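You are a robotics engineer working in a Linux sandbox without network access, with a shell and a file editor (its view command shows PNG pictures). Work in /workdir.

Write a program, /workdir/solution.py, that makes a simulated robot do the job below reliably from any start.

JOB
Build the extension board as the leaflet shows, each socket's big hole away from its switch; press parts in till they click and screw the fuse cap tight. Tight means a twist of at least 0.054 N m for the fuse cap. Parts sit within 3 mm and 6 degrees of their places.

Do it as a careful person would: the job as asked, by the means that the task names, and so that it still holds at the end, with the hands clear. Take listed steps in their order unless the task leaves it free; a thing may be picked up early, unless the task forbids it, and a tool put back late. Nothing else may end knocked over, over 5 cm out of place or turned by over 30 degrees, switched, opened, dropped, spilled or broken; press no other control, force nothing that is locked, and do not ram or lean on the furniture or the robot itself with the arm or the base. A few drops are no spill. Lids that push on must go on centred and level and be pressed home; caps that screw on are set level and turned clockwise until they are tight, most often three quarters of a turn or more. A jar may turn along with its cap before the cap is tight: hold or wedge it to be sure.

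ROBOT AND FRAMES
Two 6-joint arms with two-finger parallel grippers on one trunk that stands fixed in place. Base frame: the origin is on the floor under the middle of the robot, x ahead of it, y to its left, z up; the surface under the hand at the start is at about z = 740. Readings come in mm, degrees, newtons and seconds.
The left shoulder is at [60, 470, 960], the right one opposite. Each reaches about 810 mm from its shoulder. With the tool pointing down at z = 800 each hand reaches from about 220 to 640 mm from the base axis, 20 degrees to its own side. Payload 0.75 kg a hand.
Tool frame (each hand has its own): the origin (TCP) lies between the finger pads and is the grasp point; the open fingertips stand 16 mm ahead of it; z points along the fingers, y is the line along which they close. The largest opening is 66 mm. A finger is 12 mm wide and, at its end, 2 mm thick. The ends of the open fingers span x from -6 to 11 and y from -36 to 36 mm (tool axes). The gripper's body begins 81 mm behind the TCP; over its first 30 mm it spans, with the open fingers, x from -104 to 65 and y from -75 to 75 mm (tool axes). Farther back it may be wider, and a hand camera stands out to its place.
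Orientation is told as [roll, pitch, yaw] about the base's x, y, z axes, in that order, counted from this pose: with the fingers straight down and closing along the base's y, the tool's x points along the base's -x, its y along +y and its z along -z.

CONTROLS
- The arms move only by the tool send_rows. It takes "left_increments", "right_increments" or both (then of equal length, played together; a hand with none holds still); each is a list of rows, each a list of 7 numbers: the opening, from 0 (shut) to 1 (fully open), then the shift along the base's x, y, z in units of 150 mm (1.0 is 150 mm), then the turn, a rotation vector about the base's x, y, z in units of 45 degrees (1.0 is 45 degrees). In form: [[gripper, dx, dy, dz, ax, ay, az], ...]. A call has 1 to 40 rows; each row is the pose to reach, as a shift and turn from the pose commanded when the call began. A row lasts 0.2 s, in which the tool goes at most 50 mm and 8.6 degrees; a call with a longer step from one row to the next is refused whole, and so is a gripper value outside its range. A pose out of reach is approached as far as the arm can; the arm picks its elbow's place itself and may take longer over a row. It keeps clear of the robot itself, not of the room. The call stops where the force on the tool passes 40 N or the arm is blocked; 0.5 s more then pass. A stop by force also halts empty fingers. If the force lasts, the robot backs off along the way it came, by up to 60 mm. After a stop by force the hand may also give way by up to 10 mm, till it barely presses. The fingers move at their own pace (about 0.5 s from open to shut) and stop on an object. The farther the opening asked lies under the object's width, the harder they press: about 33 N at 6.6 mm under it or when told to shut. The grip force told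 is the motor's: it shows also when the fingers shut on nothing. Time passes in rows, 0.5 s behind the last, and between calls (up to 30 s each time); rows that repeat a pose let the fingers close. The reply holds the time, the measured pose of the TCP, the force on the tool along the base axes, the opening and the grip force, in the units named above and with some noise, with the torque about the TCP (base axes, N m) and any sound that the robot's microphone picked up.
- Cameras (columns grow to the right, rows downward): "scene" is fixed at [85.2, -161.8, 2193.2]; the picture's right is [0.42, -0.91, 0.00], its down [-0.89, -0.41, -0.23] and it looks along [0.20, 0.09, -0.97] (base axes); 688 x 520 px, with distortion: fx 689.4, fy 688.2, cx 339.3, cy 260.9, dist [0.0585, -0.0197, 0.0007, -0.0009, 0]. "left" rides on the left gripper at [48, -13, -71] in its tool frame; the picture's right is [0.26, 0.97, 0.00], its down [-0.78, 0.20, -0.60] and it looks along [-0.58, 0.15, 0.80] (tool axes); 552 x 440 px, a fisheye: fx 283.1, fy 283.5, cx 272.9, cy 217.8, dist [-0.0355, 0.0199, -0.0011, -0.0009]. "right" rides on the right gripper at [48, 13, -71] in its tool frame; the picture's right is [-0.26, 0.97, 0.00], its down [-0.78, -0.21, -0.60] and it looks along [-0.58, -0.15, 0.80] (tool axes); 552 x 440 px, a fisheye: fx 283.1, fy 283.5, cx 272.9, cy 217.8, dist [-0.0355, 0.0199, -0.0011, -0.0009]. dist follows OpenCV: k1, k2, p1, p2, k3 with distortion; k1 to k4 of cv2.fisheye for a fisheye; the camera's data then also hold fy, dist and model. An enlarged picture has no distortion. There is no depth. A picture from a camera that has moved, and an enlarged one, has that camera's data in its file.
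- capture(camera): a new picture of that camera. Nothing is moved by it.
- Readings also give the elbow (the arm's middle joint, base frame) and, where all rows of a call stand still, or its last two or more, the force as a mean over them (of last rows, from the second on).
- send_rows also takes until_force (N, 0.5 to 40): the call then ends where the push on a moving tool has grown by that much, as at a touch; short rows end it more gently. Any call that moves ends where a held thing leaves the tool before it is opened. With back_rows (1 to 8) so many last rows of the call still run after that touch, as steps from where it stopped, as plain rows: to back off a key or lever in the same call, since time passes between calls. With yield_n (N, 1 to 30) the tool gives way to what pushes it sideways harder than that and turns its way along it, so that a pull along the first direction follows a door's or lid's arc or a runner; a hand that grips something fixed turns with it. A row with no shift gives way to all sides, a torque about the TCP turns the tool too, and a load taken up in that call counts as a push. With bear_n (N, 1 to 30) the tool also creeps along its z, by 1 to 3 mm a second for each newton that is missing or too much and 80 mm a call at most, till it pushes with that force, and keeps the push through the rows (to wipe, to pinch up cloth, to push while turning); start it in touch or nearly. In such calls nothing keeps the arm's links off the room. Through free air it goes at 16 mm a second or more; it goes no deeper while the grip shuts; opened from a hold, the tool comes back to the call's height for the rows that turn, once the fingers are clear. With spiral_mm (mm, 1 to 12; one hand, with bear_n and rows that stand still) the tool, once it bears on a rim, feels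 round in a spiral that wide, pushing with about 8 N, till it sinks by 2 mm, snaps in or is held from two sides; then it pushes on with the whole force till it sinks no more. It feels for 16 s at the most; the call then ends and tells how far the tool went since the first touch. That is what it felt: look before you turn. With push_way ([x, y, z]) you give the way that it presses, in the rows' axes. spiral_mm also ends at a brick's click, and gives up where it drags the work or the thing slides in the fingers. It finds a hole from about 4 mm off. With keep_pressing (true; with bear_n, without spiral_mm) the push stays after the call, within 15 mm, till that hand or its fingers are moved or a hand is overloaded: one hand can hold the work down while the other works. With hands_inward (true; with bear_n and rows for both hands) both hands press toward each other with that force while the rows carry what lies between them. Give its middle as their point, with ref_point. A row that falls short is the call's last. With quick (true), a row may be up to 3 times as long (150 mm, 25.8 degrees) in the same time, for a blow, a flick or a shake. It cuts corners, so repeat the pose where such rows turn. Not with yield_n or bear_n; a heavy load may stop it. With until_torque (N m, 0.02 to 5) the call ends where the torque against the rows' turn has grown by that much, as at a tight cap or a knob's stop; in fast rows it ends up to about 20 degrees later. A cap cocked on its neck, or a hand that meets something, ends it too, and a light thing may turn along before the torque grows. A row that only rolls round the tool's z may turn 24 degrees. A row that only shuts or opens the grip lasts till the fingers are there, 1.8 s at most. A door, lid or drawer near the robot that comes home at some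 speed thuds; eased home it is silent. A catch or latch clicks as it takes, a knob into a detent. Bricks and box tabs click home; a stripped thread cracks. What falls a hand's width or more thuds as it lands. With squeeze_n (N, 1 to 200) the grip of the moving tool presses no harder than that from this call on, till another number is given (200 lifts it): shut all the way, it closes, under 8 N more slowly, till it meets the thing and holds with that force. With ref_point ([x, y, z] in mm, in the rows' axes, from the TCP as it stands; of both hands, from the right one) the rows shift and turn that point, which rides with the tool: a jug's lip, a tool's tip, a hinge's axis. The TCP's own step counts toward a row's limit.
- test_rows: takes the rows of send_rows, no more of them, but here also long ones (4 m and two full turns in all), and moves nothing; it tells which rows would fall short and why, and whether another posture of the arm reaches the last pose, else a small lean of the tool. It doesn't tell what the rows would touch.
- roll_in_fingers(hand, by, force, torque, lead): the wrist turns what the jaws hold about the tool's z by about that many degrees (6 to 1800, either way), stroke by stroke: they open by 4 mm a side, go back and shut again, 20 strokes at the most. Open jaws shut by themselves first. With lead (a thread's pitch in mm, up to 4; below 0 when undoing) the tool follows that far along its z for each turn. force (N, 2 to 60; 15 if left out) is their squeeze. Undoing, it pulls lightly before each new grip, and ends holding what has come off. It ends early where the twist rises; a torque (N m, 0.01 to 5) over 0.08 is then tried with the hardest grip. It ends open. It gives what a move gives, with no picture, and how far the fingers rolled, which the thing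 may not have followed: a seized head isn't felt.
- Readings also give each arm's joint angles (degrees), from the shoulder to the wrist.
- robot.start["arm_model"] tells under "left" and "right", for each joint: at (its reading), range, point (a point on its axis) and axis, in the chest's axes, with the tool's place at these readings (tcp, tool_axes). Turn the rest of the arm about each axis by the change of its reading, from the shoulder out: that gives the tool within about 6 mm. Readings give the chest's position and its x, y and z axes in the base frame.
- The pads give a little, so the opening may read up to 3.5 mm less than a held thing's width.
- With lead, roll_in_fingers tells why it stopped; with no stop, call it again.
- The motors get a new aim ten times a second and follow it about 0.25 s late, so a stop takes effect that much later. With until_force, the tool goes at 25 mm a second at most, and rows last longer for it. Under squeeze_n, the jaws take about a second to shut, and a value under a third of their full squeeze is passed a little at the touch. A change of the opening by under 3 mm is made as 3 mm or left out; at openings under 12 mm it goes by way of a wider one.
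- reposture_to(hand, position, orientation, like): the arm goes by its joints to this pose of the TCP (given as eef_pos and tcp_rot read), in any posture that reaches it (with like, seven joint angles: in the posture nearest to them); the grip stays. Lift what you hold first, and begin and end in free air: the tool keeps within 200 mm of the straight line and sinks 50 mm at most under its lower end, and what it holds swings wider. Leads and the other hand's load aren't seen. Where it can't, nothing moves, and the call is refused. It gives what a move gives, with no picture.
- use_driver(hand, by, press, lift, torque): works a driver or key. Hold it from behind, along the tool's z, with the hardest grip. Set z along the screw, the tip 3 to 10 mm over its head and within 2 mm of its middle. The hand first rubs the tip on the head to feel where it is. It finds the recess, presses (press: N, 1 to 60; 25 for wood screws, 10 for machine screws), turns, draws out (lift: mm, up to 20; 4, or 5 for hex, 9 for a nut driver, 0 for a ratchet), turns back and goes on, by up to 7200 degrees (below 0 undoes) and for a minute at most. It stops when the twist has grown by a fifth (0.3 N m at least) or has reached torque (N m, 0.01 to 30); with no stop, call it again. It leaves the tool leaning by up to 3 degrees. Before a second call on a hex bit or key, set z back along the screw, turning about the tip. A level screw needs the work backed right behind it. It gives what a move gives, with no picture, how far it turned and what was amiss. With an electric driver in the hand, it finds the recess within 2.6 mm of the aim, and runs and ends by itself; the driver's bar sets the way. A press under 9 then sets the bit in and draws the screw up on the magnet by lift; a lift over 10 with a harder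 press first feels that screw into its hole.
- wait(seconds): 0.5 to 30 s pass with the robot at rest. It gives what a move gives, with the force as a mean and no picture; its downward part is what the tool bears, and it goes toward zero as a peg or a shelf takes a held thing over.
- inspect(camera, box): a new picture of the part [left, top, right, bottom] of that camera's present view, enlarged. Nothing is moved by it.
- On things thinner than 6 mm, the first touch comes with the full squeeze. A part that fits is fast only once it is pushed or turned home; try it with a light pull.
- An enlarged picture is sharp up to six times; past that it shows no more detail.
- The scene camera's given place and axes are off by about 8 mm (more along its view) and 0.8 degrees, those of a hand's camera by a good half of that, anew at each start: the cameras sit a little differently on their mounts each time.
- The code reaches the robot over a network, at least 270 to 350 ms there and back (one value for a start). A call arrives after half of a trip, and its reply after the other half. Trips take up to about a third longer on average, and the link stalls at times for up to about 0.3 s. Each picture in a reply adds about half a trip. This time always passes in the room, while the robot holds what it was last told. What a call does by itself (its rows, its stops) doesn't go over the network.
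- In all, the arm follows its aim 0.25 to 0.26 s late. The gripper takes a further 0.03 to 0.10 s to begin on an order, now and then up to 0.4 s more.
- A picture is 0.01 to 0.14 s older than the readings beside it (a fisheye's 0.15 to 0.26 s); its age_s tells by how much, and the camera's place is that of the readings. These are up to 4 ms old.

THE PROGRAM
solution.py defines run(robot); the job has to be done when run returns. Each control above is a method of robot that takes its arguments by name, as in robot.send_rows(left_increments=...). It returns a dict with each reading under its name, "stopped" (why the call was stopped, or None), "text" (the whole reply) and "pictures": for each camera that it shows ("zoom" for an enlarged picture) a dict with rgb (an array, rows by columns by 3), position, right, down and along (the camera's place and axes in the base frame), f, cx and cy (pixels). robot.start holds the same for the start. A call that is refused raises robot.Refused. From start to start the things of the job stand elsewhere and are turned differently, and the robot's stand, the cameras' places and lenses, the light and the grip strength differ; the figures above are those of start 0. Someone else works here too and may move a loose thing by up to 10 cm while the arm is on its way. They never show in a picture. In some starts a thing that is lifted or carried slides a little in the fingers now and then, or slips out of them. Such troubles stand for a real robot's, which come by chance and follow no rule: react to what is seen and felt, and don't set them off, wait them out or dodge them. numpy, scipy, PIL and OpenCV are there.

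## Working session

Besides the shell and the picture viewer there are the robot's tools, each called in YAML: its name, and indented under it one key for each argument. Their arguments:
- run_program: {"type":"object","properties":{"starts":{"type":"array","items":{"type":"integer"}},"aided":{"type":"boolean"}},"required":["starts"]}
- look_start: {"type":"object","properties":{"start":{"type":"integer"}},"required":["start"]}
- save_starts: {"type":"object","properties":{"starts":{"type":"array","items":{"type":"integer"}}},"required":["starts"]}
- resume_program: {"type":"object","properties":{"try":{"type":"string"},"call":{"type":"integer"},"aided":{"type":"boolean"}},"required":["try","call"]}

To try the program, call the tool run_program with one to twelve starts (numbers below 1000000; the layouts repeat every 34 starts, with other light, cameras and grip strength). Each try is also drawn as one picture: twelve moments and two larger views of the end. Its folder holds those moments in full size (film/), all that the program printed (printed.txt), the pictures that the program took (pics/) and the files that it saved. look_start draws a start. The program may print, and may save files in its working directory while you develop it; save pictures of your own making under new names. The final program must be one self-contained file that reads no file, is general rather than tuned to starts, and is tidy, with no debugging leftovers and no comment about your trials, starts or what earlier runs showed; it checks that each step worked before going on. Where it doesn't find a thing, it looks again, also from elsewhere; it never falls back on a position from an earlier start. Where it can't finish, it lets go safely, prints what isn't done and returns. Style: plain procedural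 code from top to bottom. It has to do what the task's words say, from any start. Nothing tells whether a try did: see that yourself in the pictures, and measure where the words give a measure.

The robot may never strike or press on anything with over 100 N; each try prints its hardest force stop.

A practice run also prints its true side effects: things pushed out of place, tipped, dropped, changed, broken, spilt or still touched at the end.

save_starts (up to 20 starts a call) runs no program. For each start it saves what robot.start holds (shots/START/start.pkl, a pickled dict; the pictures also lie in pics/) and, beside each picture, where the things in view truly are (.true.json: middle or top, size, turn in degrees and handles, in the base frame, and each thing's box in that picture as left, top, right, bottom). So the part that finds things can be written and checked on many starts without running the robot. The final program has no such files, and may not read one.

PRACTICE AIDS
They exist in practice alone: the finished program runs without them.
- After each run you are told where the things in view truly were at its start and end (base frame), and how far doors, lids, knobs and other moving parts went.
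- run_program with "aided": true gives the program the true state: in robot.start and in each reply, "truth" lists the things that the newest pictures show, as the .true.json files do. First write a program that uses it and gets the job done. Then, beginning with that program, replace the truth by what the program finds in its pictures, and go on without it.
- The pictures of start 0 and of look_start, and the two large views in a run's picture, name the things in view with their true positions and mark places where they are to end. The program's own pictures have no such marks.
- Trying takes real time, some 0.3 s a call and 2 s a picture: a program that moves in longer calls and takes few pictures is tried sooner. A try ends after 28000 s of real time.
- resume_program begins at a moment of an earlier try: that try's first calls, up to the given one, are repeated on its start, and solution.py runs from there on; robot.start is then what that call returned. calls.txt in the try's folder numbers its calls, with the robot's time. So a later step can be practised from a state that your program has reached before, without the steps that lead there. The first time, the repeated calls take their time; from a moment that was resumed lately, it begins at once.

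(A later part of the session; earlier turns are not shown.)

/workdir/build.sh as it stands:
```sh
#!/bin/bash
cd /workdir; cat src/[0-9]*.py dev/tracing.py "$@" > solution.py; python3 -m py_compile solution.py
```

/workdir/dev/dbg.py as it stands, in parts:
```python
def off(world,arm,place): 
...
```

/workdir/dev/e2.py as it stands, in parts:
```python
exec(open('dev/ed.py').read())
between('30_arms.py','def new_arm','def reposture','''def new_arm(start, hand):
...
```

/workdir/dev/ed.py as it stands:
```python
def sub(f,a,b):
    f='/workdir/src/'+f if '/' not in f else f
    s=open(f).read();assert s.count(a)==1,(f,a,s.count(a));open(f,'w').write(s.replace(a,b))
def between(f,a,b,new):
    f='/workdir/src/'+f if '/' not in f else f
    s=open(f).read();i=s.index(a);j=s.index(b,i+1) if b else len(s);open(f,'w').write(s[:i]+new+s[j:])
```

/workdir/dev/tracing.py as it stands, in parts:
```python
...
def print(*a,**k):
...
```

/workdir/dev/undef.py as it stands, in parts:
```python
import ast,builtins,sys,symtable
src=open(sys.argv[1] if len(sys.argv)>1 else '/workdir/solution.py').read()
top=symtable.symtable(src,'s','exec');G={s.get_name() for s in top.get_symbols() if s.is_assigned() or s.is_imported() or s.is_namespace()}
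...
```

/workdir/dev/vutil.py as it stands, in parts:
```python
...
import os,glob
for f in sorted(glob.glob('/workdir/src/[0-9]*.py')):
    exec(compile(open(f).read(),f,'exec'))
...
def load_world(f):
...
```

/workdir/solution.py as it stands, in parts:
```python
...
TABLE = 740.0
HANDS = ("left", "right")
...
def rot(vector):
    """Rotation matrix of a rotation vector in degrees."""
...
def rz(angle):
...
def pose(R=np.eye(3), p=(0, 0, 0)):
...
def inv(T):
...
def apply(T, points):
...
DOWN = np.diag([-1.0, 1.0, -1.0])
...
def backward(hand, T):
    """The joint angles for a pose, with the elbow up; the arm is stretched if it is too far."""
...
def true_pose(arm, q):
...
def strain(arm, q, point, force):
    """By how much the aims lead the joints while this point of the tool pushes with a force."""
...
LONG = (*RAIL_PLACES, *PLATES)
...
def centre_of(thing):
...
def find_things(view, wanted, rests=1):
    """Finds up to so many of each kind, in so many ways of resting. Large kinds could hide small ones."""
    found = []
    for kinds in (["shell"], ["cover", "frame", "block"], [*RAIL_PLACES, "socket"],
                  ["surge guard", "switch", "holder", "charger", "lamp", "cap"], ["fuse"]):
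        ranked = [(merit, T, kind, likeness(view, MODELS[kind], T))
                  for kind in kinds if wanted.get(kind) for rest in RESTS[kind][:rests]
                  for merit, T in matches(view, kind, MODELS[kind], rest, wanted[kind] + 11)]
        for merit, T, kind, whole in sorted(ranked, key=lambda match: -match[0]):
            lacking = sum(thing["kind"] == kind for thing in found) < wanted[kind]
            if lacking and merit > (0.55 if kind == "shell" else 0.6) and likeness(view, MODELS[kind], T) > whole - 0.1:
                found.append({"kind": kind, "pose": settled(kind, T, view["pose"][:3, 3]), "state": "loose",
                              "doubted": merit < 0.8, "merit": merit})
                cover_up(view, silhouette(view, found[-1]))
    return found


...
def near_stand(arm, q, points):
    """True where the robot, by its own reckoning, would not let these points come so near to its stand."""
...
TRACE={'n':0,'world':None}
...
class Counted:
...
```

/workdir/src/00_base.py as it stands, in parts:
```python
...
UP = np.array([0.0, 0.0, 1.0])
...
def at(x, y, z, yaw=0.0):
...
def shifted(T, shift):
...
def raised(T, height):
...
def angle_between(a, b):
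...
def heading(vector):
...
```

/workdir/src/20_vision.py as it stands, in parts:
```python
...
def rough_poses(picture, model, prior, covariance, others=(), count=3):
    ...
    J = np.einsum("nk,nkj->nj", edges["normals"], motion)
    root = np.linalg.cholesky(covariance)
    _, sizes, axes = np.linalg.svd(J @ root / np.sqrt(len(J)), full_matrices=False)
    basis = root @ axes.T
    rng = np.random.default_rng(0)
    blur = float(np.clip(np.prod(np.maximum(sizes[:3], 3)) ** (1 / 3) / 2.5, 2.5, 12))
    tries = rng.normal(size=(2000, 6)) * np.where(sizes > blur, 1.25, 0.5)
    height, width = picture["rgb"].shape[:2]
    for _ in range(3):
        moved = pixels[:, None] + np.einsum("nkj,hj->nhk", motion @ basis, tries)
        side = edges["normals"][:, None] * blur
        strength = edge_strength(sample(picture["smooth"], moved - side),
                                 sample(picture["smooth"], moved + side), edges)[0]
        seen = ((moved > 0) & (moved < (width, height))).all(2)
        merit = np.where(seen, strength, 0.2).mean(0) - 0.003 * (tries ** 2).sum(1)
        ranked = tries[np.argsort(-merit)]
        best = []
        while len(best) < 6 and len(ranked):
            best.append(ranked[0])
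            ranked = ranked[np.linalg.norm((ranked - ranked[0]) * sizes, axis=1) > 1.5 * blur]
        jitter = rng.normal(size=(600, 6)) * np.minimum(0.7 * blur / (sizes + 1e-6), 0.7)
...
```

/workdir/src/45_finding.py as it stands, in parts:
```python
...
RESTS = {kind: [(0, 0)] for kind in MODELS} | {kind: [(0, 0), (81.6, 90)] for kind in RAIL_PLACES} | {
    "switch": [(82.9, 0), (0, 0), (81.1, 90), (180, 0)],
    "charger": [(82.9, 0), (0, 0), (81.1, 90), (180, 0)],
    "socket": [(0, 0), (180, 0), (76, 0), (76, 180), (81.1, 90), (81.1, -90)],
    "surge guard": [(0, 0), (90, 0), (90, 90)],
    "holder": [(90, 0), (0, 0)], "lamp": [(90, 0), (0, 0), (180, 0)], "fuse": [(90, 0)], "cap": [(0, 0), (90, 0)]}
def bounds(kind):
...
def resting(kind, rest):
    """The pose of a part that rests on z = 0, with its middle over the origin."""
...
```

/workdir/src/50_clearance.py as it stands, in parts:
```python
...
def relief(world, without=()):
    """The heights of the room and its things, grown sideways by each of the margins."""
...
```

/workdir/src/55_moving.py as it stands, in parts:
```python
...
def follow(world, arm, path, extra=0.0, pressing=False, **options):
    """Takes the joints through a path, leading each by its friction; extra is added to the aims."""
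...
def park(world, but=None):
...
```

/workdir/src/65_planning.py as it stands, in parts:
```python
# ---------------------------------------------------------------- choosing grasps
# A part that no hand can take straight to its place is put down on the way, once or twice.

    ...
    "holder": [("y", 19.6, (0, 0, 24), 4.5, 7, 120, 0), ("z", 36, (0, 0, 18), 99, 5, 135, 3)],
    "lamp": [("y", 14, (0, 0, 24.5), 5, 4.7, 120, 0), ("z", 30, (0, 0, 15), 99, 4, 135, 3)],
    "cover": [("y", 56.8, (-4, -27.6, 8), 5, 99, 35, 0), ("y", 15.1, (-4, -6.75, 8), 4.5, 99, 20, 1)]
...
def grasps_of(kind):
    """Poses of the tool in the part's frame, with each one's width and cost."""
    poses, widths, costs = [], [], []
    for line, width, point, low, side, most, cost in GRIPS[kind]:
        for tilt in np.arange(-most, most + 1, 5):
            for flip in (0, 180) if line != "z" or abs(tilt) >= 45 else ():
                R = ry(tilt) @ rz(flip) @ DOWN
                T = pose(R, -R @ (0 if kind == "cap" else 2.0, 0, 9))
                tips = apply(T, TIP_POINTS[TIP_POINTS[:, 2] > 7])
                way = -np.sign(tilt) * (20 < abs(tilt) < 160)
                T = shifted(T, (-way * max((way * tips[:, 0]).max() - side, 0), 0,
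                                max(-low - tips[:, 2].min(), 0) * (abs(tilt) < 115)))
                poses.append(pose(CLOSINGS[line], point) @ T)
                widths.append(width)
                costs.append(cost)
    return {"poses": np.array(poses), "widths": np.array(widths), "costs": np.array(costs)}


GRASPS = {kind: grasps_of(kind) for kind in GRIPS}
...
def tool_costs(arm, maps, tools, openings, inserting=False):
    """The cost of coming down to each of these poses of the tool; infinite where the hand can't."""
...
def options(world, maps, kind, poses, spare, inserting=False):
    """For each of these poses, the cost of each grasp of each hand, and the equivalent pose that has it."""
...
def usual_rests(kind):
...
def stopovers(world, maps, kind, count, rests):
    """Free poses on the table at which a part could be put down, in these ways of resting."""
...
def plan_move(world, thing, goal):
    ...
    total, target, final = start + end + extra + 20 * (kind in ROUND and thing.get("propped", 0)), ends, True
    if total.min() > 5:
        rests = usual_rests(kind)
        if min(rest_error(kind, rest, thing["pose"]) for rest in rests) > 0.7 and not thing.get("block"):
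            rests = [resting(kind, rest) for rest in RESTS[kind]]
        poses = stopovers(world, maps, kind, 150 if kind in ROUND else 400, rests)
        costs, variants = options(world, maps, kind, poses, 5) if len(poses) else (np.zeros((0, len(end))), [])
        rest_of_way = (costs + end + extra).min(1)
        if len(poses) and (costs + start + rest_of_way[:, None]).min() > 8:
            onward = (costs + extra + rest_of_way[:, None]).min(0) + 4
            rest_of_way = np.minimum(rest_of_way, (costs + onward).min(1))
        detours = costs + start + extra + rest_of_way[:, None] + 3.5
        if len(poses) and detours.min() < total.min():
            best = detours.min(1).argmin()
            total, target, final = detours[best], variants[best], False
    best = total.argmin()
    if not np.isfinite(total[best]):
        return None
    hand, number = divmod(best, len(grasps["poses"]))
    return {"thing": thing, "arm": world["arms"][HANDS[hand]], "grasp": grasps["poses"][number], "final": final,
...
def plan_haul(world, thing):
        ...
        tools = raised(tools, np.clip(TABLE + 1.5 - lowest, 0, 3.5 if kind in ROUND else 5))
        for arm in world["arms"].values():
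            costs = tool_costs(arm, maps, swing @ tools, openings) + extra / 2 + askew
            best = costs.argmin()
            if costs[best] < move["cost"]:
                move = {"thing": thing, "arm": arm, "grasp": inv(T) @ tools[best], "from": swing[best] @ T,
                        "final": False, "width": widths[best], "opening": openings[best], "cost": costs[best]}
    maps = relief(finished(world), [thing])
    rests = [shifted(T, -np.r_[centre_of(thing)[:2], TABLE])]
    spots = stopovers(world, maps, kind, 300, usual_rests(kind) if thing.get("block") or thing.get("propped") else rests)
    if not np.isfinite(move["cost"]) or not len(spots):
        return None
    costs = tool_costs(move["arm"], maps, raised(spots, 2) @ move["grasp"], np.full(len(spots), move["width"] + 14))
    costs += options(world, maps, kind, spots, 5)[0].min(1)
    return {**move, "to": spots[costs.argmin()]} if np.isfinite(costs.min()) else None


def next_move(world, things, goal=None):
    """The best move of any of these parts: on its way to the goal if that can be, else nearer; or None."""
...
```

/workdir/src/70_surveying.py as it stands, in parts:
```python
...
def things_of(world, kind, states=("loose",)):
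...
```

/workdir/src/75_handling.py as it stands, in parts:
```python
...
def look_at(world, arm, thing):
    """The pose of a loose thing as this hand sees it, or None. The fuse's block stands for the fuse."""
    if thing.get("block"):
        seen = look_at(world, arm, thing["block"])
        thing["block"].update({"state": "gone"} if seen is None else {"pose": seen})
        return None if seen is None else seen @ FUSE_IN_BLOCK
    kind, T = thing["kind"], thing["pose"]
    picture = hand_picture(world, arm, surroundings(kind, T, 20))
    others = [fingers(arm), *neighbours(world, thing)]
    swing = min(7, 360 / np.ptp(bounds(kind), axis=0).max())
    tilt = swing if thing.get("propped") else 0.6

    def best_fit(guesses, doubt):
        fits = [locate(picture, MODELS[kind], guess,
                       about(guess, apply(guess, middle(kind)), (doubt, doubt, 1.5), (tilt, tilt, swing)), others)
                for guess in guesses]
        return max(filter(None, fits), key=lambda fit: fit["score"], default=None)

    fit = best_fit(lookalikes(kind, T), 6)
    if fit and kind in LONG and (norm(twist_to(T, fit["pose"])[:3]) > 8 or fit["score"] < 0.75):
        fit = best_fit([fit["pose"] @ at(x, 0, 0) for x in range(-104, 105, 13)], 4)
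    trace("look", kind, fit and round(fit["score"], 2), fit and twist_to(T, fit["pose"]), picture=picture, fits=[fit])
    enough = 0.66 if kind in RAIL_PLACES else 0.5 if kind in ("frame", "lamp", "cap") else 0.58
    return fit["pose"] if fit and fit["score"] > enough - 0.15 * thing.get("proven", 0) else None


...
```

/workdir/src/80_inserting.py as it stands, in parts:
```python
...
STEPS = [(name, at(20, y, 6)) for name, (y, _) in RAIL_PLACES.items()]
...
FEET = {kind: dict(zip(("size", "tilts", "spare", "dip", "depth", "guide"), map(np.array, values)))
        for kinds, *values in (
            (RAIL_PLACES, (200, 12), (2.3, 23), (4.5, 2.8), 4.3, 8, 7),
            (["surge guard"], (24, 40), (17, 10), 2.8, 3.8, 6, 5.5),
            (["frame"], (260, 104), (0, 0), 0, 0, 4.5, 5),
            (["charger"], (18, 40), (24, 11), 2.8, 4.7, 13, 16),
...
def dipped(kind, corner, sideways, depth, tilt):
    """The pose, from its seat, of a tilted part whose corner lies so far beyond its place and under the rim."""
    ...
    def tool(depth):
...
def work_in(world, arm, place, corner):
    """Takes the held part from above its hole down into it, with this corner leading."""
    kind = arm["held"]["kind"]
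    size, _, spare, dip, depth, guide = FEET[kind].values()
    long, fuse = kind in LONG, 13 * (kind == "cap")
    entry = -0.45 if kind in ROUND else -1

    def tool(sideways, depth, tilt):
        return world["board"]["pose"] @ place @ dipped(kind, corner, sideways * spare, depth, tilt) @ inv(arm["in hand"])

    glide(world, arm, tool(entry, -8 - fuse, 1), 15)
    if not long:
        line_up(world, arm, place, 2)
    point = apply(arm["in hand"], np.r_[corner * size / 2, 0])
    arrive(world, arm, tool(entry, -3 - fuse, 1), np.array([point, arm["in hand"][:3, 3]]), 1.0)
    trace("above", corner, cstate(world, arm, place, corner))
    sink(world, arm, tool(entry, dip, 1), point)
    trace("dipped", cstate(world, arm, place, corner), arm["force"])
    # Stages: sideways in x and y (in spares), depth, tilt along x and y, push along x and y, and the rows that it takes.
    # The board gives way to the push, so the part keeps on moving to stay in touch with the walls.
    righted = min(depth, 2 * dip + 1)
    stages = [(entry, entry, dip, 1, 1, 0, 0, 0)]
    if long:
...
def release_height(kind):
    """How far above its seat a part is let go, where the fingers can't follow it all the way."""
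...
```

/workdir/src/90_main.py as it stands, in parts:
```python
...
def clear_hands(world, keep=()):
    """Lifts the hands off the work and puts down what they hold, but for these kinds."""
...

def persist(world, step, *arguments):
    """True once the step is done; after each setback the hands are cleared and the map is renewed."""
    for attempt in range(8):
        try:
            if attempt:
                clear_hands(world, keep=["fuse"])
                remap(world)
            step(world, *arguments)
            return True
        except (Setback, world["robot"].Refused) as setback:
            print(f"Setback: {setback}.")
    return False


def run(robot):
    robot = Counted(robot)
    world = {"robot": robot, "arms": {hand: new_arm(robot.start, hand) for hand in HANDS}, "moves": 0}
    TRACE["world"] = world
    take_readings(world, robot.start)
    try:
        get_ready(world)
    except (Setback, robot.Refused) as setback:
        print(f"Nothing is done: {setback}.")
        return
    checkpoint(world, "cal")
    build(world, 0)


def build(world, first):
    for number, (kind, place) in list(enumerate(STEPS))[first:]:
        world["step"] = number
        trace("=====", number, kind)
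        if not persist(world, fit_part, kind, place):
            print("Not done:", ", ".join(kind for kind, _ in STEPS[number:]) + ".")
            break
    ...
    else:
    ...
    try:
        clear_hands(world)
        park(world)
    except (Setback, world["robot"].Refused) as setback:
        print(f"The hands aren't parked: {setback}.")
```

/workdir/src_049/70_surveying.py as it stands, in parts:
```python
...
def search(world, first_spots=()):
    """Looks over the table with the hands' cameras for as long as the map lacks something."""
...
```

```bash
cd /workdir && for s in 35 37 42 98 38 39; do echo "== $s"; grep -B3 -A3 "^Setback" runs/064_start$s/log.txt | grep -v -E "frame|CHECKP" | sed -E 's/ +/ /g; s/array//g; s/([0-9]\.[0-9])[0-9]+/\1/g' | cut -c1-150; done | grep -v '^--' | head -110
```

```text
== 35
[660] ===== 15 lamp 
[660] plan lamp left False 7.3 14 24 [376.3 468.7 747.0] [268.3 -76.6 740. ] tilts [40, 50] 
[662] look lamp 0.0 [ 0. 0. 0. -0. 0. -0.] #171
Setback: the lamp isn't where it was.
[675] look lamp 0.0 [0. 0. 0. 0. 0. 0.] #172
[675] found {'lamp': 1} [('lamp', ([380., 537.]), (0.8))] #173
[677] look lamp 0.8 [-0.4 -2.3 -0.2 0.3 0.1 -0.7] #174
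== 37
[289] ===== 5 charger 
[289] plan charger right False 6.3 45 55 [ 375.4 -168.7 748.8] [402.7 -21.9 748.8] tilts [2, 2] 
[292] look charger 0.1 [22.9 -6.4 0.6 -0.0 -0.0 6.0] #72
Setback: the charger isn't where it was.
[304] look charger 0.1 [12.0 -6.1 0.1 0. 0.0 2.1] #73
[304] found {'charger': 1} [('charger', ([ 415., -210.]), (0.9))] #74
[306] look charger 0.6 [ 0.2 -0.6 1.6 -0.2 0.7 0.3] #75
[699] ===== 15 lamp 
[699] plan lamp left False 10.8 14 24 [363.1 66.3 747.0] [371.4 -7.8 747.0] tilts [0, 0] 
[701] look lamp 0.2 [ 0.8 -2.5 -0.2 0.0 -0.0 3.5] #175
Setback: the lamp isn't where it was.
[713] look lamp 0.2 [ 8.7 -6.8 -0.1 0. 0.0 21.1] #176
[713] found {'lamp': 1} [('lamp', ([381., 57.]), (0.9))] #177
[715] look lamp 0.8 [ 0.1 -0.1 -0.2 0.4 -0.1 -1.4] #178
[833] ===== 17 fuse 
[833] plan fuse left True 1.9 6 16 [640.2 183.4 744. ] [466.5 289.8 789. ] tilts [15, 15] 
[836] look block 0.2 [ 4.9 -5.4 0.5 0.0 0.0 -1.6] #207
Setback: the fuse isn't where it was.
[848] look block 0.3 [ 6.1 0.7 0.2 -0. -0.2 178.2] #208
[848] found {'block': 1} [('block', ([662., 289.]), (0.8))] #209
[850] look block 0.7 [-0.6 0.5 0.1 -0.1 0.2 -0.0] #210
== 42
[74] plan socket right False 5.2 45 66 [589.7 -21.2 739.9 ] [ 337.9 -216.6 739.9 ] tilts [40, 40] 
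[77] look socket 0.1 [10.0 -7.8 0.5 -0.0 0.0 94.3] #24
Setback: the socket isn't where it was.
[89] look socket 0.1 [ 8.7 9.6 -0.3 -0.1 -0.0 -85.4] #25
[89] found {'socket': 1} [('socket', ([560., 38.]), (0.9))] #26
[91] look socket 1.0 [-0.9 -0.0 1.0 -0.0 0.0 -0.0] #27
[260] press 27 [-0.5 -0.9 -1.1 -2.1 -1.5 0.5] [ 7.4 12. 32.4] 
[264] board 0.7 [ 0.5 0.1 0.1 0.0 0.0 -0.0] #70
[264] seat surge guard [0.7 0.9] [([ 0.2, -0.1, -3.0, 0.7, 0.3, 0.5]), ([ 5.8, -0.0, 4.3, -0.3, -18.7, 1.0])] #71
Setback: the surge guard lies outside its place.
[276] look surge guard 0.9 [-0.5 0.3 -0.4 1.2 0.4 0.1] #72
[276] plan surge guard left True 0.7 40 50 [419.1 60.0 750.0] [418.8 53.8 746.1] tilts [5, 15] 
[278] look surge guard 0.9 [-0.2 0.4 -0.4 -0.7 -0.1 -0.3] #73
[630] plan switch right False 8.8 30 40 [ 527.2 -114.4 748.8] [267.9 -58.3 748.8] tilts [12, 12] 
[633] look switch 0.7 [-0.5 0.1 0.1 -0.0 0.1 0.9] #166
[638] at grasp [ 1.0 1.3 4.6 0.2 -0.3 0.0] [2.6 1.6 1.9] 
Setback: the fingers don't get down round the switch.
[650] look switch 0.8 [ 0.3 0.3 1.0 -0.6 0.0 1.0] #167
[650] plan switch right False 7.6 30 40 [ 527.5 -114.1 749.8] [256.7 115.6 748.8] tilts [21, 22] 
[652] look switch 0.7 [-0.9 -0.1 -0.6 0.3 0.1 -0.0] #168
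[1024] in? 11.2 [ 2.1 -0.7 11.1 0.1 -0.3 -0.0] 
[1027] in hand cap [0.2 0.6 0.6] [-0.5 -0.0 0.4 0.2 13.1 -0.0] #259
[1027] board 0.8 [ 0.1 -0.4 -0.0 -0.0 -0.1 -0.0] #260
Setback: the cap has slid in the fingers.
[1030] in hand cap [0.5 0.5 0.6] [-1.1 -0.4 0.5 0.5 8.1 -0.0] #261
[1032] put down [-0.2 1.1 -0.5 -0.0 -0.2 0.2] [-0.9 2.5 6.2] 
[1046] look cap 0.9 [ 1.1 0.6 -0.5 0.0 0. -2.9] #262
== 98
[377] at grasp [-0.7 0.7 -0.4 -0.1 0.3 0.2] [-9.3 1.5 1.1] 
[378] shut 19.9 20.5 [-0.2 1.1 -0.2 -0.0 0.1 0.3] [-1.1 0.5 3.9] 
[379] ROBOT send_rows stopped in row 6 (left hand): the held thing left the tool; the commanded pose is now the measured one
[662] in hand socket [0.4 0.9 0.8] [-0.2 -0.5 0.0 -0.1 -0.0 0.1] #154
[664] in hand socket [0.2 0.7 0.8] [ 0.7 -0.5 5.3 -0.5 2.2 0.0] #155
[664] board 0.6 [ 0.9 -0.7 0.0 0. -0.1 0.2] #156
Setback: the socket has slid in the fingers.
[665] ROBOT send_rows stopped in row 4 (left hand): the held thing left the tool; the commanded pose is now the measured one
Setback: the socket has slipped out of the fingers.
[675] found {'socket': 1} [('socket', ([375., 149.]), (0.6))] #157
[677] look socket 0.2 [ -1.2 -2.1 0. -171.9 14.0 -42.8] #158
[677] found {'socket': 1} [('socket', ([377., -24.]), (0.6))] #159
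[825] board 0.8 [-0.1 0.1 0.1 -0.2 0.0 0.0] #202
[825] corners [ 52.9 93.5 122.2 53.4] [-9. 7. 8. -9.] [17. 16. 5. 12.] [ 61. -21. -34. 34.] 
Setback: the arm can't tilt the switch into its place.
[828] in hand switch [0.4 0.8 0.7] [ 0.1 -0.5 -0.5 0.2 -0.4 0.3] #203
[830] put down [1.7 1.0 1.5 0.3 0.0 0.0] [-5.3 -4. 8.5] 
[844] look switch 1.0 [ 1.2 2.1 0.4 0.4 -0.1 0.4] #204
[964] ===== 13 switch 
[964] plan switch left False 10.6 29 39 [635.7 111.5 748.8] [371.1 -74.7 748.8] tilts [31, 31] 
[967] look switch 0.0 [-2.8 -0.3 -0.1 -0.0 0.0 2.2] #235
Setback: the switch isn't where it was.
[980] look switch 0.0 [ -40.9 -36.9 0.2 0.0 0.0 -176.8 ] #236
[980] found {'switch': 1} [('switch', ([639., 32.]), (0.9))] #237
[982] look switch 0.8 [-0.9 -0.9 0.4 0.0 0.0 0.4] #238
[1026] ===== 14 holder 
[1026] plan holder right False 7.1 19.6 30 [ 447.7 -327.2 749.8] [286.0 56.2 740. ] tilts [45, 45] 
[1028] look holder 0.3 [-13.9 1.0 -1.2 -0.0 0.0 20.7] #250
Setback: the holder isn't where it was.
[1040] look holder 0.2 [-5.9 0.8 -0.1 0.0 0.0 11.3] #251
[1040] found {'holder': 1} [('holder', ([ 434., -328.]), (0.9))] #252
[1042] look holder 0.8 [-1.8 0.1 -0.2 0.0 0.1 -0.7] #253
== 38
[598] in hand switch [0.9 0.9 0.8] [ 0.2 0.0 -0.0 0.2 0.1 -0.0] #148
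[600] in hand switch [0.3 0.8 0.8] [ 1.2 0.6 5.0 -0.0 6.2 0.3] #149
[600] board 0.9 [ 2.1 -0.6 -0.0 0.0 -0.2 0.0] #150
Setback: the switch has slid in the fingers.
[603] in hand switch [0.6 0.6 0.6] [0.0 0.1 4.0 0.0 3.0 0.1] #151
[605] put down [ 0.0 0.8 1.7 0.1 -0.1 0.1] [-5.9 -9.3 9.3] 
[619] look switch 0.9 [ 0.5 -1.4 0.4 0.1 0.0 0.4] #152
== 39
[26] view left [-25. -18. 119. -20. 56. -37.] 0.8 [1. 1. 2. 1. 1. 0. 0.] #7
[28] view left [-72. 16. 86. 30. 81. -98.] 0.8 [1. 2. 2. 1. 1. 0. 0. 2.] #8
[30] view left [ -55. 62. 31. 27. 100. -114.] 0.8 [1. 2. 2. 1. 1. 0. 0. 3. 1.] #9
Setback: the left camera's views of the shell don't agree.
[60] board anew 0.7 [30.5 -6.0 -6.3 0. 0.4 0.0] 
[62] view left [-29. 35. 73. -0. 72. -8.] 0.8 [0.] #10
[64] view left [ 13. -13. 152. -81. 56. 32.] 0.7 [1. 0.] #11
[683] in? 14.9 [-0.7 0.1 12.8 0.2 12.8 0.0] 
[686] in hand switch [0.9 0.6 0.8] [ -4.6 -0.1 -3.1 -0.3 -13.6 0. ] #174
[686] board 0.9 [-1.8 0.4 0.1 0.2 0.1 -0.5] #175
```

```bash
cd /workdir && python3 - <<'E'
exec(open('dev/ed.py').read())
sub('src/75_handling.py','''        fit = best_fit([fit["pose"] @ at(x, 0, 0) for x in range(-104, 105, 13)], 4)
''','''        along = best_fit([fit["pose"] @ at(x, 0, 0) for x in range(-104, 105, 13)], 4)
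        fit = along if along and along["score"] > fit["score"] + 0.1 else fit
''')
E
ls -d runs/0[456]*_start* | wc -l; grep -h "^Setback" runs/0[456]*_start*/printed.txt | sort | uniq -c | sort -rn | head -50; for d in runs/0[456]*_start*; do n=$(grep -c "slipped out" $d/printed.txt); [ $n -gt 0 ] && echo "$d $(grep -h 'slipped out' $d/printed.txt | awk '{print $3}' | tr '\n' ' ') | $(tail -1 $d/printed.txt | cut -c1-50)"; done
```

```text
64
     24 Setback: no hand can get at the switch.
     17 Setback: the fuse isn't where it was.
     15 Setback: no hand can get at the charger.
     14 Setback: the fuse doesn't go in.
     14 Setback: no hand can get at the neutral rail.
     10 Setback: no frame is to be found.
      9 Setback: the frame doesn't go in.
      9 Setback: the board isn't where it was.
      8 Setback: the switch doesn't go home.
      8 Setback: no hand can get at the holder.
      8 Setback: it found no way there; nothing moved.
      7 Setback: no hand can get at the socket.
      6 Setback: the live rail doesn't go in.
      5 Setback: the socket doesn't go in.
      5 Setback: the fuse doesn't come into a good grip.
      5 Setback: the frame doesn't come into a good grip.
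      5 Setback: the cover doesn't go in.
      5 Setback: no cover is to be found.
      4 Setback: the left arm was stopped: stopped in row 1 (left hand): the force on the tool passed its limit at 40 N (the readings are from after the stop); the commanded pose is now the measured one.
      4 Setback: the cover has slipped out of the fingers.
      4 Setback: the cap lies outside its place.
      3 Setback: the switch isn't where it was.
      3 Setback: the switch has slid in the fingers.
      3 Setback: the socket has slipped out of the fingers.
      3 Setback: the lamp doesn't go in.
      3 Setback: the charger isn't where it was.
      2 Setback: the socket isn't where it was.
      2 Setback: the socket has slid in the fingers.
      2 Setback: the neutral rail isn't where it was.
      2 Setback: the lamp isn't where it was.
      2 Setback: the holder isn't where it was.
      2 Setback: the fuse doesn't go home.
      2 Setback: the frame has slipped out of the fingers.
      2 Setback: the earth rail lies outside its place.
      2 Setback: the cap has slid in the fingers.
      2 Setback: the arm can't tilt the switch into its place.
      1 Setback: the surge guard lies outside its place.
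      1 Setback: the surge guard isn't where it was.
      1 Setback: the right camera's views of the shell don't agree.
      1 Setback: the right arm was stopped: stopped in row 5 (right hand): the held thing left the tool; the commanded pose is now the measured one.
      1 Setback: the neutral rail lies outside its place.
      1 Setback: the neutral rail doesn't go in.
      1 Setback: the left camera's views of the shell don't agree.
      1 Setback: the left arm was stopped: stopped in row 8 (left hand): the force on the tool passed its limit at 42 N (the readings are from after the stop); the commanded pose is now the measured one.
      1 Setback: the left arm was stopped: stopped in row 6 (left hand): the force on the tool passed its limit at 40 N (the readings are from after the stop); the commanded pose is now the measured one.
      1 Setback: the left arm was stopped: stopped in row 4 (left hand): the force on the tool passed its limit at 40 N (the readings are from after the stop); the commanded pose is now the measured one.
      1 Setback: the frame lies outside its place.
      1 Setback: the frame isn't where it was.
      1 Setback: the frame isn't at its place.
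      1 Setback: the fingers haven't shut on the switch.
runs/047_start0 {thing['kind']} cap  | <run_path>.Setback: the cap has slipped out of the
runs/051_start16 socket  | Not done: socket, socket, socket, switch, switch, 
runs/051_start7 cover  | Not done: cover, fuse, cap.
runs/054_start6 cover cover  | 
runs/054_start7 frame  | Not done: frame, charger, socket, socket, socket, 
runs/062_start61 cover  | The extension board is built and its fuse cap is t
runs/062_start67 socket  | The extension board is built and its fuse cap is t
runs/064_start98 frame socket  | The extension board is built and its fuse cap is t
```

```bash
cd /workdir && python3 - <<'E'
exec(open('dev/ed.py').read())
sub('src/65_planning.py','''                T = shifted(T, (-way * max((way * tips[:, 0]).max() - side, 0), 0,
                                max(-low - tips[:, 2].min(), 0) * (abs(tilt) < 115)))
''','''                high = 99 if line == "z" else bounds(kind)[1][2] - point[2] - 1.5
                lift = max(-low - tips[:, 2].min(), 0) if abs(tilt) < 115 else min(high - tips[:, 2].max(), 0)
                T = shifted(T, (-way * max((way * tips[:, 0]).max() - side, 0), 0, lift))
''')
E
cat > dev/t_upside.py <<'E'
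exec(open('/workdir/dev/vutil.py').read())
import sys
kinds=sys.argv[1:]
w=load_world('runs/064_start36/ck_done4.pkl')
rng=np.random.default_rng(1)
for kind in kinds:
  place=[p for k,p in STEPS if k==kind][0]
  goal=raised(w['board']['pose']@place,release_height(kind))
  for trial in range(3):
    th=things_of(w,kind)[0]
    maps=relief(w,[th]);w['moves']+=1
    th['pose']=stopovers(w,maps,kind,5,[resting(kind,(180,0))])[trial]
    out=[];t=time.time()
    for i in range(6):
        m=next_move(w,[th],goal)
        if m is None: out.append(None);break
        out.append((m['arm']['hand'][0],round(m['cost'],1),round(angle_between(m['to'][:3,2],UP)),[round(angle_between(-(m[e]@m['grasp'])[:3,2],UP)) for e in('from','to')]))
        if m['final']: break
        th['pose']=m['to']
    print(kind,out,round(time.time()-t),flush=True)
E
(python3 dev/t_upside.py socket lamp > v/a1.txt 2>&1 &); python3 dev/t_upside.py switch charger; sleep 10; cat v/a1.txt
```

```text
switch [('l', np.float64(0.6), 180, [0, 0]), ('l', np.float64(0.6), 180, [0, 0]), ('l', np.float64(0.6), 180, [0, 0]), ('l', np.float64(0.6), 180, [0, 0]), ('l', np.float64(0.6), 180, [0, 0]), ('l', np.float64(0.6), 180, [0, 0])] 30
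switch [('l', np.float64(0.6), 180, [5, 5]), ('l', np.float64(0.6), 180, [0, 0]), ('l', np.float64(0.6), 180, [0, 0]), ('l', np.float64(0.6), 180, [0, 0]), ('l', np.float64(0.6), 180, [0, 0]), ('l', np.float64(0.6), 180, [0, 0])] 23
switch [('l', np.float64(0.6), 180, [5, 5]), ('l', np.float64(0.6), 180, [0, 0]), ('l', np.float64(0.7), 180, [10, 10]), ('l', np.float64(0.6), 180, [5, 5]), ('l', np.float64(0.6), 180, [0, 0]), ('l', np.float64(0.6), 180, [0, 0])] 17
charger [('l', np.float64(18.2), 180, [10, 10]), ('l', np.float64(14.1), 81, [50, 49]), ('l', np.float64(3.8), 0, [46, 35])] 2
charger [('r', np.float64(19.2), 180, [0, 0]), ('l', np.float64(15.2), 81, [50, 49]), ('l', np.float64(3.8), 0, [46, 35])] 2
charger [('l', np.float64(18.6), 180, [0, 0]), ('l', np.float64(14.1), 81, [50, 49]), ('l', np.float64(3.8), 0, [46, 35])] 2
socket [('l', np.float64(13.3), 81, [50, 49]), ('l', np.float64(3.4), 0, [51, 30])] 1
socket [('l', np.float64(25.3), 180, [35, 35]), ('l', np.float64(14.4), 81, [50, 49]), ('l', np.float64(4.6), 0, [56, 25])] 2
socket [('r', np.float64(0.6), 180, [5, 5]), ('l', np.float64(17.3), 180, [10, 10]), ('l', np.float64(13.2), 81, [50, 49]), ('l', np.float64(3.4), 0, [51, 30])] 4
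lamp [None] 16
lamp [None] 12
lamp [None] 14
```

```bash
cd /workdir && cat > dev/t_up2.py <<'E'
exec(open('/workdir/dev/vutil.py').read())
w=load_world('runs/064_start36/ck_done4.pkl')
for kind in ('switch','charger','lamp'):
  th=things_of(w,kind)[0];maps=relief(w,[th]);G=GRASPS[kind];n=len(G['poses'])
  tilt=heading(-G['poses'][:,2,[2,0]])
  for rest in RESTS[kind]:
    P=stopovers(w,maps,kind,100,[resting(kind,rest)])
    c=options(w,maps,kind,P,5)[0].min(0);c=np.minimum(c[:n],c[n:])
    for wd in np.unique(G['widths']):
        ok=np.isfinite(c)&(G['widths']==wd)
        ang=np.array([angle_between(-G['poses'][k,:3,2],UP) for k in np.flatnonzero(ok)])
        print(kind,rest,wd,sorted(set(ang.round().astype(int).tolist())))
E
python3 dev/t_up2.py
```

```text
switch (82.9, 0) 22 []
switch (82.9, 0) 29 [90]
switch (82.9, 0) 30 [30, 35, 40, 45, 50, 55, 60, 65, 70, 75, 80, 85, 90, 95, 100, 105, 110, 115, 120, 125, 130, 135]
switch (0, 0) 22 [0, 5, 10, 15, 20, 25, 30, 35, 40, 45, 50, 55]
switch (0, 0) 29 []
switch (0, 0) 30 [0, 5, 10, 15, 20, 25, 30, 35, 40, 45, 50, 55]
switch (81.1, 90) 22 [25, 30, 35, 40, 45, 50, 55, 60, 65, 70, 75, 80, 85, 90, 95, 100, 105, 110, 115, 120, 125, 130, 135]
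switch (81.1, 90) 29 [90]
switch (81.1, 90) 30 []
switch (180, 0) 22 [130, 135, 140, 145, 150, 155, 160, 165, 170, 175, 180]
switch (180, 0) 29 []
switch (180, 0) 30 [130, 135, 140, 145, 150, 155, 160, 165, 170, 175, 180]
charger (82.9, 0) 22 []
charger (82.9, 0) 28 [90]
charger (82.9, 0) 45 [30, 35, 40, 45, 50, 55, 60, 65, 70, 75, 80, 85, 90, 95, 100, 105, 110, 115, 120, 125, 130, 135]
charger (0, 0) 22 [0, 5, 10, 15, 20, 25, 30, 35, 40, 45, 50, 55]
charger (0, 0) 28 []
charger (0, 0) 45 [0, 5, 10, 15, 20, 25, 30, 35, 40, 45, 50, 55]
charger (81.1, 90) 22 [25, 30, 35, 40, 45, 50, 55, 60, 65, 70, 75, 80, 85, 90, 95, 100, 105, 110, 115, 120, 125, 130, 135]
charger (81.1, 90) 28 [90]
charger (81.1, 90) 45 []
charger (180, 0) 22 [130, 135, 140, 145, 150, 155, 160, 165, 170, 175, 180]
charger (180, 0) 28 []
charger (180, 0) 45 [130, 135, 140, 145, 150, 155, 160, 165, 170, 175, 180]
lamp (90, 0) 14 [40, 45, 50, 55, 60, 65, 70, 75, 80, 85, 90, 95, 100, 105, 110, 115, 120]
lamp (90, 0) 30 [90]
lamp (0, 0) 14 [0, 5, 10, 15, 20, 25, 30, 35, 40, 45, 50, 55]
lamp (0, 0) 30 []
lamp (180, 0) 14 []
lamp (180, 0) 30 []
```

```bash
cd /workdir && python3 - <<'E'
exec(open('dev/ed.py').read())
sub('src/65_planning.py','''        if len(poses) and (costs + start + rest_of_way[:, None]).min() > 8:
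            onward = (costs + extra + rest_of_way[:, None]).min(0) + 4
            rest_of_way = np.minimum(rest_of_way, (costs + onward).min(1))
''','''        for _ in range(3):
            if len(poses) and (costs + start + rest_of_way[:, None]).min() > 8:
                onward = (costs + extra + rest_of_way[:, None]).min(0) + 4
                rest_of_way = np.minimum(rest_of_way, (costs + onward).min(1))
''')
sub('src/65_planning.py','''"lamp": [("y", 14, (0, 0, 24.5), 5, 4.7, 120, 0)''','''"lamp": [("y", 14, (0, 0, 24.5), 5, 4.7, 180, 0)''')
sub('src/65_planning.py','is put down on the way, once or twice.','is put down on the way, as often as it takes.')
E
(python3 dev/t_upside.py lamp > v/a1.txt 2>&1 &); python3 dev/t_upside.py switch ; sleep 10; cat v/a1.txt; cat src/[0-9]*.py | grep -v "trace(" | awk 'length>120' | wc -l;  grep -n '.\{121,\}' src/*.py | grep -v "trace(" | cut -c1-220
```

```text
switch [('l', np.float64(0.6), 180, [0, 0]), ('l', np.float64(0.6), 180, [0, 0]), ('l', np.float64(0.6), 180, [0, 0]), ('l', np.float64(0.6), 180, [0, 0]), ('l', np.float64(0.6), 180, [0, 0]), ('l', np.float64(0.6), 180, [0, 0])] 37
switch [('l', np.float64(0.6), 180, [5, 5]), ('l', np.float64(0.6), 180, [0, 0]), ('l', np.float64(0.6), 180, [0, 0]), ('l', np.float64(0.6), 180, [0, 0]), ('l', np.float64(0.6), 180, [0, 0]), ('l', np.float64(0.6), 180, [0, 0])] 17
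switch [('l', np.float64(0.6), 180, [5, 5]), ('l', np.float64(0.6), 180, [0, 0]), ('l', np.float64(0.7), 180, [10, 10]), ('l', np.float64(0.6), 180, [5, 5]), ('l', np.float64(0.6), 180, [0, 0]), ('l', np.float64(0.6), 180, [0, 0])] 17
lamp [('l', np.float64(15.0), 90, [40, 50]), ('l', np.float64(7.2), 0, [35, 55]), ('l', np.float64(0.3), 0, [0, 0])] 8
lamp [('l', np.float64(19.2), 180, [0, 0]), ('l', np.float64(14.8), 90, [40, 50]), ('l', np.float64(7.1), 0, [45, 45]), ('l', np.float64(0.3), 0, [0, 0])] 13
lamp [('l', np.float64(20.2), 180, [25, 25]), ('l', np.float64(15.0), 90, [50, 40]), ('l', np.float64(7.1), 0, [45, 45]), ('l', np.float64(0.3), 0, [0, 0])] 12
9
src/40_looking.py:51:    slopes = np.vstack([([(0, 0), picture["rgb"].shape[1::-1]] - picture["centre"]) / picture["f"] for picture in pictures])
src/55_moving.py:5:ASIDE = {hand: backward(hand, pose(rz(side * 20) @ DOWN, (330, side * 520, 1050))) for hand, side in zip(HANDS, (1, -1))}
src/65_planning.py:96:    costs = np.hstack([tool_costs(arm, maps, tools, np.resize(openings, len(tools)), inserting).reshape(-1, len(openings))
src/65_planning.py:181:    spots = stopovers(world, maps, kind, 300, usual_rests(kind) if thing.get("block") or thing.get("propped") else rests)
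src/80_inserting.py:82:    return pose(rot((-angles[1], angles[0], 0)), point + np.r_[corner * sideways, foot["guide"] - depth]) @ pose(p=-point)
src/80_inserting.py:104:             + np.maximum(6 - body, 0) * 3 + 50 * near_stand(arm, q, points) + np.array(corners) @ (drift * FEET[kind]["spare"]) / 25
src/80_inserting.py:142:        return world["board"]["pose"] @ place @ dipped(kind, corner, sideways * spare, depth, tilt) @ inv(arm["in hand"])
src/80_inserting.py:152:    # Stages: sideways in x and y (in spares), depth, tilt along x and y, push along x and y, and the rows that it takes.
src/80_inserting.py:166:        follow(world, arm, path, [strain(arm, q, apply(true_pose(arm, q), point), push) for q, push in zip(path, pushes)])
```

```bash
cd /workdir && cat > dev/t_up3.py <<'E'
exec(open('/workdir/dev/vutil.py').read())
w=load_world('runs/064_start36/ck_done4.pkl')
kind='switch'
th=things_of(w,kind)[0];maps=relief(w,[th]);G=GRASPS[kind];n=len(G['poses'])
C={}
for rest in RESTS[kind]:
    P=stopovers(w,maps,kind,100,[resting(kind,rest)])
    C[rest]=options(w,maps,kind,P,5)[0]
for a in RESTS[kind]:
    print(a,[(b,round((C[a].min(0)+C[b].min(0)).min(),1)) for b in RESTS[kind]])
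goal=w['board']['pose']@STEPS[10][1]
e=options(w,maps,kind,[goal],2.5,True)[0][0]
print([(b,round((e+C[b].min(0)).min(),1)) for b in RESTS[kind]])
a=C[(180,0)].min(0);b=C[(82.9,0)].min(0)
for k in range(n):
    ang=angle_between(-G['poses'][k,:3,2],UP)
    if 129<ang<136: print(k,G['widths'][k],G['poses'][k,:3,2].round(2),G['poses'][k,:3,0].round(2),a[k],b[k],C[(81.1,90)].min(0)[k])
E
python3 dev/t_up3.py
```

```text
(82.9, 0) [((82.9, 0), np.float64(0.0)), ((0, 0), np.float64(2.8)), ((81.1, 90), np.float64(4.2)), ((180, 0), np.float64(inf))]
(0, 0) [((82.9, 0), np.float64(2.8)), ((0, 0), np.float64(0.0)), ((81.1, 90), np.float64(2.7)), ((180, 0), np.float64(inf))]
(81.1, 90) [((82.9, 0), np.float64(4.2)), ((0, 0), np.float64(2.7)), ((81.1, 90), np.float64(0.0)), ((180, 0), np.float64(inf))]
(180, 0) [((82.9, 0), np.float64(inf)), ((0, 0), np.float64(inf)), ((81.1, 90), np.float64(inf)), ((180, 0), np.float64(0.0))]
[((82.9, 0), np.float64(2.9)), ((0, 0), np.float64(0.0)), ((81.1, 90), np.float64(2.8)), ((180, 0), np.float64(inf))]
18 30 [0.71 0.   0.71] [ 0.71  0.   -0.71] inf 3.152514843676041 inf
19 30 [0.71 0.   0.71] [-0.71 -0.    0.71] 1.6530612244897962 inf inf
20 30 [0.77 0.   0.64] [ 0.64  0.   -0.77] inf 1.8109469387755106 inf
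21 30 [0.77 0.   0.64] [-0.64 -0.    0.77] 2.60161956110779 inf inf
124 30 [-0.77  0.    0.64] [0.64 0.   0.77] 2.60161956110779 inf inf
125 30 [-0.77  0.    0.64] [-0.64 -0.   -0.77] inf 1.8109469387755106 inf
126 30 [-0.71  0.    0.71] [0.71 0.   0.71] 1.6530612244897962 inf inf
127 30 [-0.71  0.    0.71] [-0.71 -0.   -0.71] inf 3.152514843676041 inf
164 22 [0.   0.71 0.71] [ 0.    0.71 -0.71] inf inf 3.3527524152755745
165 22 [0.   0.71 0.71] [ 0.   -0.71  0.71] 1.6530612244897962 inf inf
166 22 [0.   0.77 0.64] [ 0.    0.64 -0.77] inf inf 1.9520081632653064
167 22 [0.   0.77 0.64] [ 0.   -0.64  0.77] 2.6016195611077912 inf inf
270 22 [-0.   -0.77  0.64] [0.   0.64 0.77] 2.6016195611077912 inf inf
271 22 [-0.   -0.77  0.64] [ 0.   -0.64 -0.77] inf inf 1.9520081632653064
272 22 [-0.   -0.71  0.71] [0.   0.71 0.71] 1.6530612244897962 inf inf
273 22 [-0.   -0.71  0.71] [ 0.   -0.71 -0.71] inf inf 3.3527524152755745
```

```bash
cd /workdir && python3 - <<'E'
exec(open('dev/ed.py').read())
sub('src/40_looking.py','''    slopes = np.vstack([([(0, 0), picture["rgb"].shape[1::-1]] - picture["centre"]) / picture["f"] for picture in pictures])
''','''    slopes = np.vstack([([(0, 0), picture["rgb"].shape[1::-1]] - picture["centre"]) / picture["f"]
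                        for picture in pictures])
''')
sub('src/55_moving.py','''ASIDE = {hand: backward(hand, pose(rz(side * 20) @ DOWN, (330, side * 520, 1050))) for hand, side in zip(HANDS, (1, -1))}
''','''ASIDE = {hand: backward(hand, pose(rz(side * 20) @ DOWN, (330, side * 520, 1050)))
         for hand, side in zip(HANDS, (1, -1))}
''')
sub('src/65_planning.py','''    costs = np.hstack([tool_costs(arm, maps, tools, np.resize(openings, len(tools)), inserting).reshape(-1, len(openings))
                       for arm in world["arms"].values()])
    groups = np.split(costs, ends)
''','''    costs = [tool_costs(arm, maps, tools, np.resize(openings, len(tools)), inserting) for arm in world["arms"].values()]
    groups = np.split(np.hstack([cost.reshape(-1, len(openings)) for cost in costs]), ends)
''')
sub('src/65_planning.py','''    rests = [shifted(T, -np.r_[centre_of(thing)[:2], TABLE])]
    spots = stopovers(world, maps, kind, 300, usual_rests(kind) if thing.get("block") or thing.get("propped") else rests)
''','''    as_it_lies = [shifted(T, -np.r_[centre_of(thing)[:2], TABLE])]
    rests = usual_rests(kind) if thing.get("block") or thing.get("propped") else as_it_lies
    spots = stopovers(world, maps, kind, 300, rests)
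''')
sub('src/80_inserting.py','''    return pose(rot((-angles[1], angles[0], 0)), point + np.r_[corner * sideways, foot["guide"] - depth]) @ pose(p=-point)
''','''    shift = np.r_[corner * sideways, foot["guide"] - depth]
    return pose(rot((-angles[1], angles[0], 0)), point + shift) @ pose(p=-point)
''')
sub('src/80_inserting.py','''             + np.maximum(6 - body, 0) * 3 + 50 * near_stand(arm, q, points) + np.array(corners) @ (drift * FEET[kind]["spare"]) / 25
''','''             + np.maximum(6 - body, 0) * 3 + 50 * near_stand(arm, q, points)
             + np.array(corners) @ (drift * FEET[kind]["spare"]) / 25
''')
sub('src/80_inserting.py','''        return world["board"]["pose"] @ place @ dipped(kind, corner, sideways * spare, depth, tilt) @ inv(arm["in hand"])
''','''        seat = world["board"]["pose"] @ place
        return seat @ dipped(kind, corner, sideways * spare, depth, tilt) @ inv(arm["in hand"])
''')
sub('src/80_inserting.py','''    # Stages: sideways in x and y (in spares), depth, tilt along x and y, push along x and y, and the rows that it takes.
''','''    # A stage: sideways in x and y (in spares), depth, tilt along x and y, push along x and y, and its rows.
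''')
sub('src/80_inserting.py','''        follow(world, arm, path, [strain(arm, q, apply(true_pose(arm, q), point), push) for q, push in zip(path, pushes)])
''','''        strains = [strain(arm, q, apply(true_pose(arm, q), point), push) for q, push in zip(path, pushes)]
        follow(world, arm, path, strains)
''')
sub('src/80_inserting.py','''    long, fuse = kind in LONG, 13 * (kind == "cap")
''','''    long, over_fuse = kind in LONG, 13 * (kind == "cap")
''')
sub('src/80_inserting.py','tool(entry, -8 - fuse, 1)','tool(entry, -8 - over_fuse, 1)')
sub('src/80_inserting.py','tool(entry, -3 - fuse, 1)','tool(entry, -3 - over_fuse, 1)')
sub('src/90_main.py','''        except (Setback, world["robot"].Refused) as setback:
            print(f"Setback: {setback}.")
''','''        except (Setback, ValueError, world["robot"].Refused) as setback:
            print(f"Setback: {setback}.")
''')
sub('src/90_main.py','''    """True once the step is done; after each setback the hands are cleared and the map is renewed."""
''','''    """True once the step is done. After a setback, or a fit that breaks down, the map is renewed."""
''')
E
cat > dev/strip.py <<'E'
"""Makes the final solution.py out of src/."""
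import glob,re,sys
t=''.join(open(f).read().rstrip('\n')+'\n\n\n' for f in sorted(glob.glob('/workdir/src/[0-9]*.py'))).rstrip('\n')+'\n'
t='\n'.join(l for l in t.split('\n') if not re.match(r'\s*(if not attempt: )?(trace|checkpoint)\(',l))
def sub(a,b):
    global t
    assert t.count(a)==1,(a,t.count(a));t=t.replace(a,b)
sub('    robot = Counted(robot)\n','')
sub('    TRACE["world"] = world\n','')
sub('        world["step"] = number\n','')
sub('''    build(world, 0)


def build(world, first):
    for number, (kind, place) in list(enumerate(STEPS))[first:]:''','''    for number, (kind, place) in enumerate(STEPS):''')
sub('''    try:
        clear_hands(world)
        park(world)
    except (Setback, world["robot"].Refused) as setback:''','''    try:
        clear_hands(world)
        park(world)
    except (Setback, robot.Refused) as setback:''')
sub(', "merit": merit}','}')
t=re.sub(r'\n{4,}','\n\n\n',t)
assert not re.search(r'trace|checkpoint|TRACE|Counted|cstate',t)
open(sys.argv[1] if len(sys.argv)>1 else '/workdir/solution.py','w').write(t)
compile(t,'solution.py','exec')
print(len(t.split('\n')),'lines')
E
python3 dev/strip.py v/final.py && python3 -m pyflakes v/final.py 2>&1 | head -5; awk 'length>120' v/final.py | wc -l; tail -32 v/final.py; ./build.sh dev/dbg.py && python3 dev/undef.py | grep -v unused
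```

```text
2374 lines
python3.13: No module named pyflakes
0
    """True once the step is done. After a setback, or a fit that breaks down, the map is renewed."""
    for attempt in range(8):
        try:
            if attempt:
                clear_hands(world, keep=["fuse"])
                remap(world)
            step(world, *arguments)
            return True
        except (Setback, ValueError, world["robot"].Refused) as setback:
            print(f"Setback: {setback}.")
    return False


def run(robot):
    world = {"robot": robot, "arms": {hand: new_arm(robot.start, hand) for hand in HANDS}, "moves": 0}
    take_readings(world, robot.start)
    try:
        get_ready(world)
    except (Setback, robot.Refused) as setback:
        print(f"Nothing is done: {setback}.")
        return
    for number, (kind, place) in enumerate(STEPS):
        if not persist(world, fit_part, kind, place):
            print("Not done:", ", ".join(kind for kind, _ in STEPS[number:]) + ".")
            break
    else:
        print("The extension board is built and its fuse cap is tight.")
    try:
        clear_hands(world)
        park(world)
    except (Setback, robot.Refused) as setback:
        print(f"The hands aren't parked: {setback}.")
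never used: ['TUNE', '_', 'grasps_of', 'rail_faces', 'restore', 'run', 'sys', 'time']
```

```bash
cd /workdir && python3 - <<'E'
exec(open('dev/ed.py').read())
sub('src/90_main.py','''    try:
        clear_hands(world)
        park(world)
    except (Setback, world["robot"].Refused) as setback:
        print(f"The hands aren't parked: {setback}.")
''','''    if not persist(world, withdraw):
        print("The hands aren't parked.")
''')
sub('src/90_main.py','''def persist(world, step''','''def withdraw(world):
    clear_hands(world)
    park(world)


def persist(world, step''')
s=open('dev/strip.py').read()
a=s.index("sub('''    try:\n        clear_hands");b=s.index("sub(', \"merit\"")
open('dev/strip.py','w').write(s[:a]+s[b:])
E
python3 dev/strip.py v/final.py && ./build.sh dev/dbg.py && python3 dev/undef.py | grep -v unused; df -h /workdir | tail -1
```

```text
2376 lines
never used: ['TUNE', '_', 'grasps_of', 'rail_faces', 'restore', 'run', 'sys', 'time']
/dev/vda        252G   19G   63G  24% /
```

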